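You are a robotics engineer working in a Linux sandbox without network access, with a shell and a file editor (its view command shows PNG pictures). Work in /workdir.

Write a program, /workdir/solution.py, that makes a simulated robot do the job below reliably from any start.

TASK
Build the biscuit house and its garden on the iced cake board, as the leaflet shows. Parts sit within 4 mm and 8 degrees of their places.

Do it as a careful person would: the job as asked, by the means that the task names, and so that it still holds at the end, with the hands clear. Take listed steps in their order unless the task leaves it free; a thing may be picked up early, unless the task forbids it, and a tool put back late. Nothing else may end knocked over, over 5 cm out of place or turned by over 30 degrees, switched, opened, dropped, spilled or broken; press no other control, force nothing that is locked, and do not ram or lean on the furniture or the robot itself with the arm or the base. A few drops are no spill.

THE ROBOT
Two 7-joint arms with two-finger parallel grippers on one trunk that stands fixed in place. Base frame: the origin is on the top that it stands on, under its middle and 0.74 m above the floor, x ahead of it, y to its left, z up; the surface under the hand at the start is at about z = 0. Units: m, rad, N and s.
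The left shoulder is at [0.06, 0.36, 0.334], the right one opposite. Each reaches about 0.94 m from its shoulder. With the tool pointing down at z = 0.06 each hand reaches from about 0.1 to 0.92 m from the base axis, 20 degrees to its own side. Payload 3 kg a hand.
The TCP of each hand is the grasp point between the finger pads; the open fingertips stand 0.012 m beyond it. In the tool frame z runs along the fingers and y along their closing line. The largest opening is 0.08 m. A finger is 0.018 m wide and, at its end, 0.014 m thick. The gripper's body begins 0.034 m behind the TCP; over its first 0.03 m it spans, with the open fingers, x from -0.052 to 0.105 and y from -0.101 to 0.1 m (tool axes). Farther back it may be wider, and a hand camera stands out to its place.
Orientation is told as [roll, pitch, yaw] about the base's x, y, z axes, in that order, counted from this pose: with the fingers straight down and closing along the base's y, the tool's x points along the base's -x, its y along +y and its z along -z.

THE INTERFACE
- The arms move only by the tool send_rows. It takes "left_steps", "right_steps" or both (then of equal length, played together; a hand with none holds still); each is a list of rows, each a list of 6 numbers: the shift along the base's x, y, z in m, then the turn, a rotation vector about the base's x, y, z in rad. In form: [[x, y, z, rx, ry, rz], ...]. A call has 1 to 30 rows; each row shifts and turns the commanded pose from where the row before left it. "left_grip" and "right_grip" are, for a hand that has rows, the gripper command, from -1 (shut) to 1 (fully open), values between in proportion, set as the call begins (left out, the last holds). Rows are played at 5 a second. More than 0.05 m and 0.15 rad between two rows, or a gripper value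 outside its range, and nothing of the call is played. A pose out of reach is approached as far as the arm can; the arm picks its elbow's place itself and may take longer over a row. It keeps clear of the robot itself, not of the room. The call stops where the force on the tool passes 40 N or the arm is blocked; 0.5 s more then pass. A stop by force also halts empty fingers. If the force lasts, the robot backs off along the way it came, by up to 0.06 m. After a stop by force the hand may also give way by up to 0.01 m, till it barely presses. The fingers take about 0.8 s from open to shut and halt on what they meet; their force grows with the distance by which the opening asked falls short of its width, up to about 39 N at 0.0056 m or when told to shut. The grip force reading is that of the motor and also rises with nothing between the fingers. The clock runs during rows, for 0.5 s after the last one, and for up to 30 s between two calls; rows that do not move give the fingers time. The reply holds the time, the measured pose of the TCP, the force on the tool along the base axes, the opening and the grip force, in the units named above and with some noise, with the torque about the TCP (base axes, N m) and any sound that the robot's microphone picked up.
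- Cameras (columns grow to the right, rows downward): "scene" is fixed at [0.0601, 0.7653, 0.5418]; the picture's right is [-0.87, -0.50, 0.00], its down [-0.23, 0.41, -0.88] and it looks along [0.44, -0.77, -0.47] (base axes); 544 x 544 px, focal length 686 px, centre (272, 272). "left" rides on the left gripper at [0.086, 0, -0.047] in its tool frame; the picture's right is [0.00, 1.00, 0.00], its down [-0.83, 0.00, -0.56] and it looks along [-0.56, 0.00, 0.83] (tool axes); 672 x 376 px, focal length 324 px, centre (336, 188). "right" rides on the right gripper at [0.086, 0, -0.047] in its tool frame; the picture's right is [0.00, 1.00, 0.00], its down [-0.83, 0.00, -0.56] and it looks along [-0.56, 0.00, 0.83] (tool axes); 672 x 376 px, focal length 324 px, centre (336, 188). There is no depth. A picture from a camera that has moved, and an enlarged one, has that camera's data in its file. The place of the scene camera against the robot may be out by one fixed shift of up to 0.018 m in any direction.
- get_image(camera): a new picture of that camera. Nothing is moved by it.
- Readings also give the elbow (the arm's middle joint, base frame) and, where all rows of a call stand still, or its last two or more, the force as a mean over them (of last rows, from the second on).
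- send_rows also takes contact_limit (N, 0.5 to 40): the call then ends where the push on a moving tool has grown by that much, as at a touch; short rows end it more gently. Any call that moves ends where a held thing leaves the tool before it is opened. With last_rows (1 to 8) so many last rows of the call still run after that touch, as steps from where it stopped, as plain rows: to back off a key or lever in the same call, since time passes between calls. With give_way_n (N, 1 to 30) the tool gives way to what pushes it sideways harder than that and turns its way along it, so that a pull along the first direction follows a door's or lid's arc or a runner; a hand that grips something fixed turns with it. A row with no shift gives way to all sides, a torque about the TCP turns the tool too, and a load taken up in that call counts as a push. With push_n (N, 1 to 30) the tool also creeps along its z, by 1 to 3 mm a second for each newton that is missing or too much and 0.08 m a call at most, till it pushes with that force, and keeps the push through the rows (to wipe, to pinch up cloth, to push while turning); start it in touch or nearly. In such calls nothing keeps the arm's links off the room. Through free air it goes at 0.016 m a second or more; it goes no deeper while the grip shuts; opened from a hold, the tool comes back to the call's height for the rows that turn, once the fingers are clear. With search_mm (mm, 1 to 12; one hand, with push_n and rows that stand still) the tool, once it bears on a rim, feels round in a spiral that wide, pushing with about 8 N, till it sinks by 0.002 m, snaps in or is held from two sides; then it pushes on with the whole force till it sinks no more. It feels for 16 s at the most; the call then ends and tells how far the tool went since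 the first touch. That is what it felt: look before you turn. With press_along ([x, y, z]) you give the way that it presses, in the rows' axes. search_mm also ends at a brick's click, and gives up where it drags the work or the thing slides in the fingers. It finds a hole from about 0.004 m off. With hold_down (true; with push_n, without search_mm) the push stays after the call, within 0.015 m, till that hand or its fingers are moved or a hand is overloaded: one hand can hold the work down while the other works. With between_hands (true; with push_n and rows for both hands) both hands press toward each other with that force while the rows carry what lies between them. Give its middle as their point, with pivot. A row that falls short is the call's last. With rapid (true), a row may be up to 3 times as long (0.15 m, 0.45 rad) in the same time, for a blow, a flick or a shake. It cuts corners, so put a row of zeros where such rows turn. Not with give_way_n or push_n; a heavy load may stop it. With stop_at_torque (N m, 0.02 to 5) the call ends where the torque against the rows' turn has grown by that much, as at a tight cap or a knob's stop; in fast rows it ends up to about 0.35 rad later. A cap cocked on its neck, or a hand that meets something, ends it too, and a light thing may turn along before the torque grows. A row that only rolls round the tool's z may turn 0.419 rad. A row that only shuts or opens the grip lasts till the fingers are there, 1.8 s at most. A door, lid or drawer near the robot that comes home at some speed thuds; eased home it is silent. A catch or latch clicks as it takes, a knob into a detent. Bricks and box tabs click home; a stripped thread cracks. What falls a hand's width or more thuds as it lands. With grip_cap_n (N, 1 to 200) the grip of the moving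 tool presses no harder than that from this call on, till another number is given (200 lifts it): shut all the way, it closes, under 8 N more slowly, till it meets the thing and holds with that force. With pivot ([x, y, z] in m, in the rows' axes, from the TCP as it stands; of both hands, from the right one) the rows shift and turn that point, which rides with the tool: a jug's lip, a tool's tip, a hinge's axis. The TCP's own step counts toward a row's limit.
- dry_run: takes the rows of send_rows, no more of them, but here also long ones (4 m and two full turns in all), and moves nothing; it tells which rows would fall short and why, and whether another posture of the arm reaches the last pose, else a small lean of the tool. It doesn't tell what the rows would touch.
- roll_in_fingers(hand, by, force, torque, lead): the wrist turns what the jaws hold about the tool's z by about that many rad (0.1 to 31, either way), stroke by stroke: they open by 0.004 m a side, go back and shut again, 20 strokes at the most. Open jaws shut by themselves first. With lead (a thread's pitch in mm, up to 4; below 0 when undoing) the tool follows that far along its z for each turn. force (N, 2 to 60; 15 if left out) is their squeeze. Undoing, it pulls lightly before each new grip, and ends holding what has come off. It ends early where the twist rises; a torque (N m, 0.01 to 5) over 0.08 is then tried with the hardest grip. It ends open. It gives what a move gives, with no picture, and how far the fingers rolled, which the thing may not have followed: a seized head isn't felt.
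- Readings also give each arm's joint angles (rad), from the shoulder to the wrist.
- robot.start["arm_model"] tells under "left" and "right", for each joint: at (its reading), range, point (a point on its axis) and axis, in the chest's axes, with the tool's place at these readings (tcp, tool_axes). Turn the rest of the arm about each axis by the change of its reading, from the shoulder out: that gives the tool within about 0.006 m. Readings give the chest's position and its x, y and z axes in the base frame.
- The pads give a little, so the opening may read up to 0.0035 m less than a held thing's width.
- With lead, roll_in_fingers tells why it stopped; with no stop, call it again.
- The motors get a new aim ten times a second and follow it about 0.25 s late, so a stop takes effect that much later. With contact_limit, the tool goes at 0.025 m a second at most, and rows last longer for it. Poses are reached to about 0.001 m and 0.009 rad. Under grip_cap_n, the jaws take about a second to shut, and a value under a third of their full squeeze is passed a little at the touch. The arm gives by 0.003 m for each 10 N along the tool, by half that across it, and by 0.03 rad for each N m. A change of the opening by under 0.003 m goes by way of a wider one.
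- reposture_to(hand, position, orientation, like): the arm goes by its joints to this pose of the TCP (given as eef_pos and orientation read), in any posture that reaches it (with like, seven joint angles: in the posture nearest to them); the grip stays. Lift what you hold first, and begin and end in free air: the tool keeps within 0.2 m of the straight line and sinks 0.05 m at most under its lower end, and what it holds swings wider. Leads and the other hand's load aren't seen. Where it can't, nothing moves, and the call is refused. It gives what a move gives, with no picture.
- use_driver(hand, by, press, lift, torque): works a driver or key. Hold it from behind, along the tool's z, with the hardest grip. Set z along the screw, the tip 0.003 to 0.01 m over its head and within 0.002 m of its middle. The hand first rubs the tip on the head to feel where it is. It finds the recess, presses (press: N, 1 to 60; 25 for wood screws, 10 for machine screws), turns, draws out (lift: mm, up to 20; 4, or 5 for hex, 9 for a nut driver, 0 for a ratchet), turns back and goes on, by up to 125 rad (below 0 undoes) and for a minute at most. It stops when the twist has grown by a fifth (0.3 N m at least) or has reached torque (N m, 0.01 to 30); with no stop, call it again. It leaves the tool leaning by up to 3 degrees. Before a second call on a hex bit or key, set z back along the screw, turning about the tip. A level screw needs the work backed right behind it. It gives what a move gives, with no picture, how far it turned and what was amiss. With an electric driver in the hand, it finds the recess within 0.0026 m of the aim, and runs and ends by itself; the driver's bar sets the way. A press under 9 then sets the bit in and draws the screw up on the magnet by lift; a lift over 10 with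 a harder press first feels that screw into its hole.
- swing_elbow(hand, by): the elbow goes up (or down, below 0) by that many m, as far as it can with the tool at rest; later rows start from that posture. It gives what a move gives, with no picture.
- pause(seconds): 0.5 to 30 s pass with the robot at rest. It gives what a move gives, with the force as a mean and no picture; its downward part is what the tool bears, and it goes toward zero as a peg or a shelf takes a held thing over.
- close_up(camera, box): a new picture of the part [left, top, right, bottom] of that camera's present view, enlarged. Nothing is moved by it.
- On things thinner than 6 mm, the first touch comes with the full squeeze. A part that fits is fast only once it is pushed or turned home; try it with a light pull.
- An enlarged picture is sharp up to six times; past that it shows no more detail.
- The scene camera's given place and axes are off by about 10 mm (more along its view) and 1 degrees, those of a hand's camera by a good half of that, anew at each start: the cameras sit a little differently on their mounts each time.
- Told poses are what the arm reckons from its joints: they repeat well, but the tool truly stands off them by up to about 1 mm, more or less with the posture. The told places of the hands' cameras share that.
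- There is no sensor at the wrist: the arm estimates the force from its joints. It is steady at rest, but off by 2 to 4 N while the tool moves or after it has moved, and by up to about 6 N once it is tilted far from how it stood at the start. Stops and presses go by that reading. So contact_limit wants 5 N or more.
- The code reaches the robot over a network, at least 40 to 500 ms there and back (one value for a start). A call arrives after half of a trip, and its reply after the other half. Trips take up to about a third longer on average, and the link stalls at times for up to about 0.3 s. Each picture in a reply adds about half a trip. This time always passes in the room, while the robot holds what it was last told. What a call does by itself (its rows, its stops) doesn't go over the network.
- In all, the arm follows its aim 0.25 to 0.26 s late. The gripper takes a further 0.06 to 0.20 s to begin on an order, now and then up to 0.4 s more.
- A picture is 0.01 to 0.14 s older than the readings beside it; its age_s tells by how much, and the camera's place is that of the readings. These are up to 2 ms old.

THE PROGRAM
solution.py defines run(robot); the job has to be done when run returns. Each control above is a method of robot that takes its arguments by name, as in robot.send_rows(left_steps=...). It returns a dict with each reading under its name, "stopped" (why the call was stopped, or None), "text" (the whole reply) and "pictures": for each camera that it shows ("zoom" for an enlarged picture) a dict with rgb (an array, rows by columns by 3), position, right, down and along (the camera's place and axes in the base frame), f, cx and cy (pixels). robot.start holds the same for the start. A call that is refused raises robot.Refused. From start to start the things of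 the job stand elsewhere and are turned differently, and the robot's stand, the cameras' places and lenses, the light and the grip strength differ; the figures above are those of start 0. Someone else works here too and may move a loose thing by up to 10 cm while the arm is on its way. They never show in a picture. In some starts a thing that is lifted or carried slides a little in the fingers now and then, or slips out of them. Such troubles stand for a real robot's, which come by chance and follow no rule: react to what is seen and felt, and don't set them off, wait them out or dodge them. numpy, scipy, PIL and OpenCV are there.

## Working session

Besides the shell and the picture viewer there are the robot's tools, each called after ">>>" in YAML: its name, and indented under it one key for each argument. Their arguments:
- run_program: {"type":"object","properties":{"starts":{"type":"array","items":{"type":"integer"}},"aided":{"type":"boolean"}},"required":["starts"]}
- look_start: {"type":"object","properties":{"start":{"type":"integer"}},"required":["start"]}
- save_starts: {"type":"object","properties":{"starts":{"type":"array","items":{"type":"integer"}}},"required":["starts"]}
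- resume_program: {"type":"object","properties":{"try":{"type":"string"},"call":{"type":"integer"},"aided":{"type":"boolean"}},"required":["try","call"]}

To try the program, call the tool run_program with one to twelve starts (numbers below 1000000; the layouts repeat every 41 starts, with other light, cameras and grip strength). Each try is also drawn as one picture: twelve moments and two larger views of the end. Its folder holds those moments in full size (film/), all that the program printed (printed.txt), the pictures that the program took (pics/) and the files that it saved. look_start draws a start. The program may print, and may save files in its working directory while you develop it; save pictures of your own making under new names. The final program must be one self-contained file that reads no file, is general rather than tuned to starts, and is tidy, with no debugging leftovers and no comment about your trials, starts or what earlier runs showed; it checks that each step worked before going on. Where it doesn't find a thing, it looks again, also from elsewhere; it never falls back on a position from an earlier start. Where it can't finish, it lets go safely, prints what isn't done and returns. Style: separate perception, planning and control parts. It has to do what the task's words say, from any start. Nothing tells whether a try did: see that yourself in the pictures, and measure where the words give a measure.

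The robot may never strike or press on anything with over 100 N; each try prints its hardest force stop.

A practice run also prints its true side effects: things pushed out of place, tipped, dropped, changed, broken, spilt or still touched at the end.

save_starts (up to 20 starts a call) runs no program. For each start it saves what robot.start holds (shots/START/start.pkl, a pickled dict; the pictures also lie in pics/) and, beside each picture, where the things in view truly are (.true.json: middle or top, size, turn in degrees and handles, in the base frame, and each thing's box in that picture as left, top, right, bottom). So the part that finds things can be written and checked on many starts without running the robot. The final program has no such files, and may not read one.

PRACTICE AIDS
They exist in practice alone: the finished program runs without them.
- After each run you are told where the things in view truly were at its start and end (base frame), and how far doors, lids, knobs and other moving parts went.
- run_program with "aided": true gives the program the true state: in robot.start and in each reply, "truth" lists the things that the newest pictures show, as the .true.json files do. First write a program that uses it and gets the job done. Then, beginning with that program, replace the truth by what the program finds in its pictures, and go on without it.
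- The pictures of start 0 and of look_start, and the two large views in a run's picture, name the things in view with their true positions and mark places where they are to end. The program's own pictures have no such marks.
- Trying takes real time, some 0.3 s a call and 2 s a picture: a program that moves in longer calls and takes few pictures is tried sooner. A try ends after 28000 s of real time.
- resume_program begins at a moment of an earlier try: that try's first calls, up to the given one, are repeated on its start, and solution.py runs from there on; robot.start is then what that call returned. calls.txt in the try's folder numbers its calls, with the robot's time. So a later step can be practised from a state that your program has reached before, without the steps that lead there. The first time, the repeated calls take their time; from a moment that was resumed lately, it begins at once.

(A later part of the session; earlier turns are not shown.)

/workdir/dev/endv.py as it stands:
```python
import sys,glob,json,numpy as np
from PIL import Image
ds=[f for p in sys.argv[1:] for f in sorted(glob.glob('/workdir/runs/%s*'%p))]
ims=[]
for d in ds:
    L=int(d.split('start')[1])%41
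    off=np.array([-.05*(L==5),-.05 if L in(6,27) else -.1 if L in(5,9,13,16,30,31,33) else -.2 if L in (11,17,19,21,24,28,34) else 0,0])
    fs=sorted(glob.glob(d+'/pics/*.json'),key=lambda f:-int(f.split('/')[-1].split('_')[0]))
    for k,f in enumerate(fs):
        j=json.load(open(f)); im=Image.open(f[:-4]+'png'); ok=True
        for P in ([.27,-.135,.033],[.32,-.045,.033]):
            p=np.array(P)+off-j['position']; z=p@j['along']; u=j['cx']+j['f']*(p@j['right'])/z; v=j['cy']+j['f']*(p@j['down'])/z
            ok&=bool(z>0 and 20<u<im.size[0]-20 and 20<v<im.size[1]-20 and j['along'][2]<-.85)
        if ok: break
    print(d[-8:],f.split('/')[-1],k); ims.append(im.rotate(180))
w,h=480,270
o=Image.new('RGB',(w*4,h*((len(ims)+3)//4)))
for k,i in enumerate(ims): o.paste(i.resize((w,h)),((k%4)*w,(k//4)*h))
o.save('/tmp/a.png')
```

View /tmp/a.png

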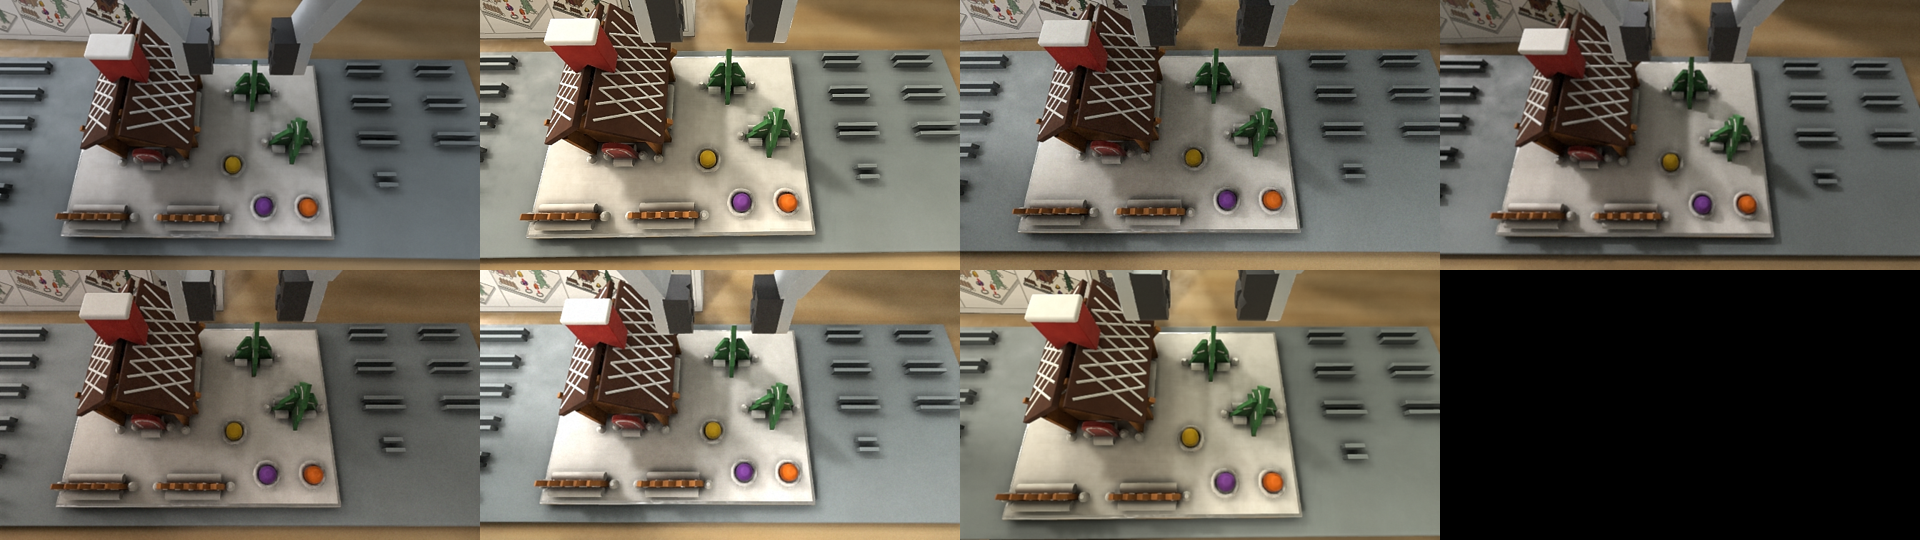

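```bash
cd /workdir && grep -n -i -E "truth|open\(|imwrite|\.save|pickle|json|debug|start [0-9]|trial|earlier run|TODO|os\.|sys\." solution.py | head -30; echo ---; grep -n "^import\|^from" solution.py; echo ---; grep -n "print(" solution.py | head -40; echo ---; sed -n 1,40p solution.py; python -m pyflakes solution.py 2>&1 | head
```

```text
---
7:import heapq
8:import itertools
9:import time
10:from collections import Counter
11:from dataclasses import dataclass, field, replace
12:from functools import cached_property, lru_cache, partial
14:import cv2
15:import numpy as np
16:from scipy.linalg import block_diag
17:from scipy.ndimage import gaussian_filter1d, grey_closing, maximum_filter1d, minimum_filter1d
18:from scipy.optimize import least_squares
19:from scipy.spatial import cKDTree
20:from scipy.spatial.transform import Rotation
---
2246:                    print(f"At the {places[0].kind.name}: {setback}.")
2276:            print(f"Stopped: {trouble}.")
2278:    print(f"Not in its place: {', '.join(missing)}." if missing else "The house and its garden are built.")
---
"""Builds the biscuit house and its garden on the iced cake board, in the leaflet's order.

The file has five parts: shapes, known sizes (the kit, the room and the robot), perception (where
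things are), planning (how to take, carry and set them down) and control (moving and checking).
Poses are 4 x 4 matrices; lengths are in metres unless a name or a comment says mm.
"""
import heapq
import itertools
import time
from collections import Counter
from dataclasses import dataclass, field, replace
from functools import cached_property, lru_cache, partial

import cv2
import numpy as np
from scipy.linalg import block_diag
from scipy.ndimage import gaussian_filter1d, grey_closing, maximum_filter1d, minimum_filter1d
from scipy.optimize import least_squares
from scipy.spatial import cKDTree
from scipy.spatial.transform import Rotation

MM = 0.001
DEGREE = np.pi / 180
HANDS = ("left", "right")
OTHER = {"left": "right", "right": "left"}
X, Y, Z = np.eye(3)
RANDOM = np.random.default_rng(0)


class Setback(Exception):
    """A step did not work; the caller looks again and tries anew. lost is a part that went missing in it."""

    def __init__(self, why, lost=None):
        super().__init__(why)
        self.lost = lost


# ======================================================================================
# Shapes
# ======================================================================================
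python3.13: No module named pyflakes
```

>>> run_program:
  starts: [5341,70342,900343]

```text
start 5341: the program ran to its end; ended at 1711 s after 795 calls; force stops 0; side effects: none; picture: runs/042_start5341/film.png
truly, at the start (base frame, m): biscuit wall middle [0.24, 0.085, 0.039], turned -90.0 degrees; biscuit roof middle [0.332, 0.085, 0.045], turned -90.0 degrees; biscuit gable middle [0.424, 0.085, 0.06], turned -90.0 degrees; biscuit fence middle [0.36, -0.44, 0.027], turned -90.0 degrees; short tree half middle [0.415, -0.44, 0.034], turned -90.0 degrees; tall tree half middle [0.47, -0.44, 0.048], turned -90.0 degrees; biscuit wall middle [0.286, 0.085, 0.039], turned -90.0 degrees; biscuit roof middle [0.378, 0.085, 0.045], turned -90.0 degrees; biscuit gable middle [0.47, 0.085, 0.06], turned -90.0 degrees; biscuit fence middle [0.36, -0.545, 0.027], turned -90.0 degrees; short tree half middle [0.415, -0.545, 0.034], turned -90.0 degrees; tall tree half middle [0.47, -0.545, 0.048], turned -90.0 degrees; biscuit door middle [0.305, -0.44, 0.032], turned -90.0 degrees; biscuit chimney middle [0.502, -0.64, 0.021], turned 146.0 degrees; yellow gumdrop middle [0.553, -0.575, 0.01], turned 165.0 degrees; purple gumdrop middle [0.197, -0.511, 0.01], turned 151.0 degrees
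truly, at the end (base frame, m): biscuit wall middle [0.39, -0.105, 0.052], turned 180.0 degrees; biscuit roof middle [0.39, -0.115, 0.101], turned 180.0 degrees; biscuit gable middle [0.347, -0.145, 0.073], turned -90.0 degrees; biscuit fence middle [0.257, -0.09, 0.04], turned -89.0 degrees; short tree half middle [0.35, -0.32, 0.047], turned -90.0 degrees; tall tree half middle [0.351, -0.319, 0.061], turned 180.0 degrees; biscuit wall middle [0.39, -0.185, 0.052], turned -180.0 degrees; biscuit roof middle [0.39, -0.175, 0.101], turned 0.0 degrees; biscuit gable middle [0.434, -0.145, 0.073], turned -90.0 degrees; biscuit fence middle [0.258, -0.2, 0.04], turned 90.0 degrees; short tree half middle [0.422, -0.269, 0.047], turned -90.0 degrees; tall tree half middle [0.423, -0.269, 0.061], turned -180.0 degrees; biscuit door middle [0.326, -0.146, 0.045], turned 90.0 degrees; biscuit chimney middle [0.391, -0.145, 0.137], turned 90.0 degrees; yellow gumdrop middle [0.32, -0.245, 0.033], turned -43.0 degrees; purple gumdrop middle [0.269, -0.284, 0.033], turned -125.0 degrees
At the chimney: the chimney is not where it was.
At the orange gumdrop: it has slid in the fingers.
At the orange gumdrop: it has slid in the fingers.
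At the orange gumdrop: it has slid in the fingers.
The house and its garden are built.

start 70342: the program ran to its end; ended at 1175 s after 589 calls; force stops 0; side effects: none; picture: runs/042_start70342/film.png
truly, at the start (base frame, m): biscuit wall middle [0.24, 0.235, 0.039], turned -90.0 degrees; biscuit roof middle [0.332, 0.235, 0.045], turned -90.0 degrees; biscuit gable middle [0.424, 0.235, 0.06], turned -90.0 degrees; biscuit fence middle [0.36, -0.29, 0.027], turned -90.0 degrees; short tree half middle [0.415, -0.29, 0.034], turned -90.0 degrees; tall tree half middle [0.47, -0.29, 0.048], turned -90.0 degrees; biscuit wall middle [0.286, 0.235, 0.039], turned -90.0 degrees; biscuit roof middle [0.378, 0.235, 0.045], turned -90.0 degrees; biscuit gable middle [0.47, 0.235, 0.06], turned -90.0 degrees; biscuit fence middle [0.36, -0.395, 0.027], turned -90.0 degrees; short tree half middle [0.415, -0.395, 0.034], turned -90.0 degrees; tall tree half middle [0.47, -0.395, 0.048], turned -90.0 degrees; biscuit door middle [0.305, -0.29, 0.032], turned -90.0 degrees; biscuit chimney middle [0.24, -0.452, 0.031], turned 144.0 degrees; yellow gumdrop middle [0.51, -0.253, 0.01], turned -157.0 degrees; purple gumdrop middle [0.177, -0.096, 0.01], turned 6.0 degrees
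truly, at the end (base frame, m): biscuit wall middle [0.39, 0.045, 0.052], turned 180.0 degrees; biscuit roof middle [0.39, -0.026, 0.101], turned 0.0 degrees; biscuit gable middle [0.434, 0.004, 0.073], turned 90.0 degrees; biscuit fence middle [0.257, 0.06, 0.04], turned -90.0 degrees; short tree half middle [0.35, -0.17, 0.047], turned -90.0 degrees; tall tree half middle [0.35, -0.17, 0.061], turned -180.0 degrees; biscuit wall middle [0.39, -0.034, 0.052], turned 180.0 degrees; biscuit roof middle [0.391, 0.034, 0.101], turned -180.0 degrees; biscuit gable middle [0.346, 0.004, 0.073], turned -90.0 degrees; biscuit fence middle [0.257, -0.05, 0.04], turned 90.0 degrees; short tree half middle [0.423, -0.119, 0.047], turned -91.0 degrees; tall tree half middle [0.423, -0.12, 0.061], turned 180.0 degrees; biscuit door middle [0.326, 0.004, 0.045], turned 91.0 degrees; biscuit chimney middle [0.389, 0.004, 0.137], turned 90.0 degrees; yellow gumdrop middle [0.32, -0.095, 0.033], turned 78.0 degrees; purple gumdrop middle [0.271, -0.133, 0.033], turned 104.0 degrees
The house and its garden are built.

start 900343: the program ran to its end; ended at 1569 s after 725 calls; force stops 0; side effects: none; picture: runs/042_start900343/film.png
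truly, at the start (base frame, m): biscuit wall middle [0.24, 0.085, 0.039], turned -90.0 degrees; biscuit roof middle [0.332, 0.085, 0.045], turned -90.0 degrees; biscuit gable middle [0.424, 0.085, 0.06], turned -90.0 degrees; biscuit fence middle [0.36, -0.44, 0.027], turned -90.0 degrees; short tree half middle [0.415, -0.44, 0.034], turned -90.0 degrees; tall tree half middle [0.47, -0.44, 0.048], turned -90.0 degrees; biscuit wall middle [0.286, 0.085, 0.039], turned -90.0 degrees; biscuit roof middle [0.378, 0.085, 0.045], turned -90.0 degrees; biscuit gable middle [0.47, 0.085, 0.06], turned -90.0 degrees; biscuit fence middle [0.36, -0.545, 0.027], turned -90.0 degrees; short tree half middle [0.415, -0.545, 0.034], turned -90.0 degrees; tall tree half middle [0.47, -0.545, 0.048], turned -90.0 degrees; biscuit door middle [0.305, -0.44, 0.032], turned -90.0 degrees; biscuit chimney middle [0.523, -0.344, 0.021], turned -8.0 degrees; orange gumdrop middle [0.246, -0.51, 0.02], turned 69.0 degrees; biscuit house leaflet middle [0.62, -0.015, 0.133], turned -90.0 degrees
truly, at the end (base frame, m): biscuit wall middle [0.39, -0.106, 0.052], turned 180.0 degrees; biscuit roof middle [0.391, -0.115, 0.101], turned 180.0 degrees; biscuit gable middle [0.346, -0.145, 0.073], turned -90.0 degrees; biscuit fence middle [0.256, -0.09, 0.04], turned 91.0 degrees; short tree half middle [0.35, -0.321, 0.047], turned -89.0 degrees; tall tree half middle [0.424, -0.271, 0.061], turned 0.0 degrees; biscuit wall middle [0.39, -0.186, 0.052], turned 180.0 degrees; biscuit roof middle [0.39, -0.175, 0.101], turned 0.0 degrees; biscuit gable middle [0.434, -0.145, 0.073], turned -91.0 degrees; biscuit fence middle [0.256, -0.2, 0.04], turned 90.0 degrees; short tree half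 middle [0.423, -0.27, 0.047], turned -91.0 degrees; tall tree half middle [0.351, -0.32, 0.061], turned 179.0 degrees; biscuit door middle [0.326, -0.145, 0.045], turned 90.0 degrees; biscuit chimney middle [0.39, -0.145, 0.138], turned 90.0 degrees; yellow gumdrop middle [0.319, -0.245, 0.033], turned 127.0 degrees; purple gumdrop middle [0.27, -0.284, 0.033], turned 69.0 degrees
The house and its garden are built.
```

```bash
cd /workdir && python dev/endv.py 042 && cmp solution.py /tmp/final_v035.py && echo same; cat runs/042_start*/printed.txt
```

```text
tart5341 834_left.json 7
art70342 625_left.json 5
rt900343 759_left.json 7
same
At the chimney: the chimney is not where it was.
At the orange gumdrop: it has slid in the fingers.
At the orange gumdrop: it has slid in the fingers.
At the orange gumdrop: it has slid in the fingers.
The house and its garden are built.
The house and its garden are built.
The house and its garden are built.
```

View /tmp/a.png

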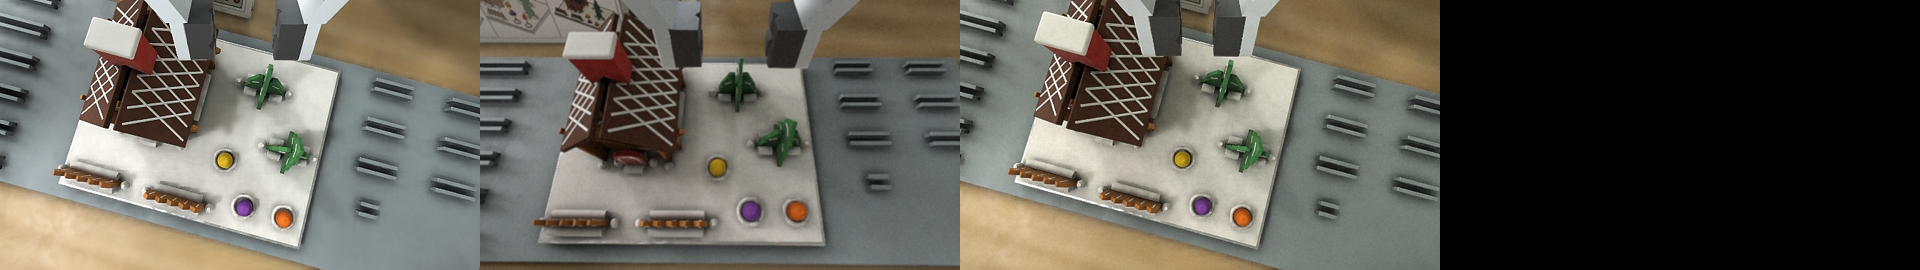

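View /workdir/runs/042_start5341/film.png

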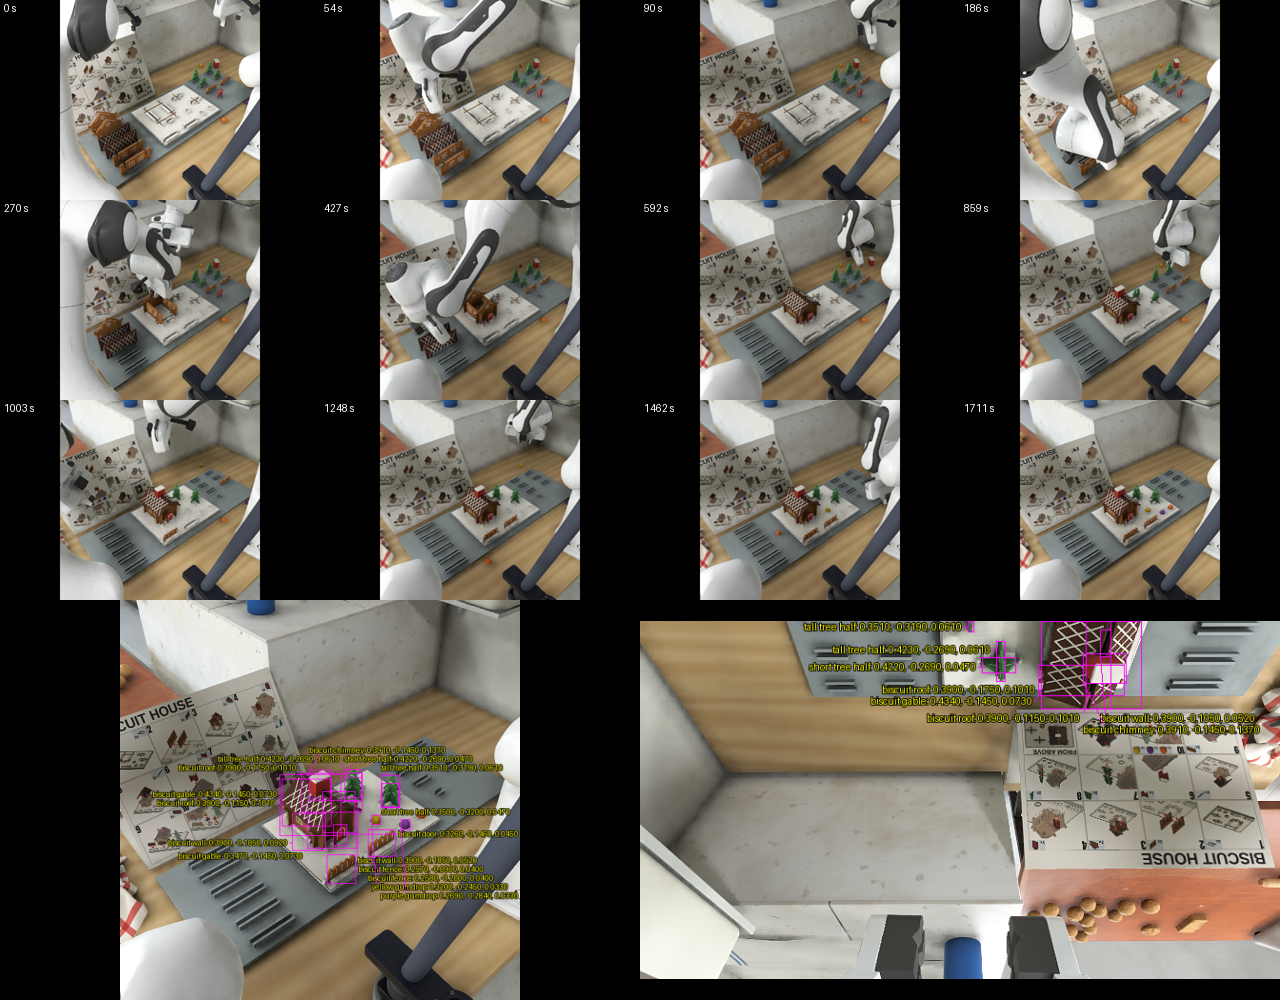

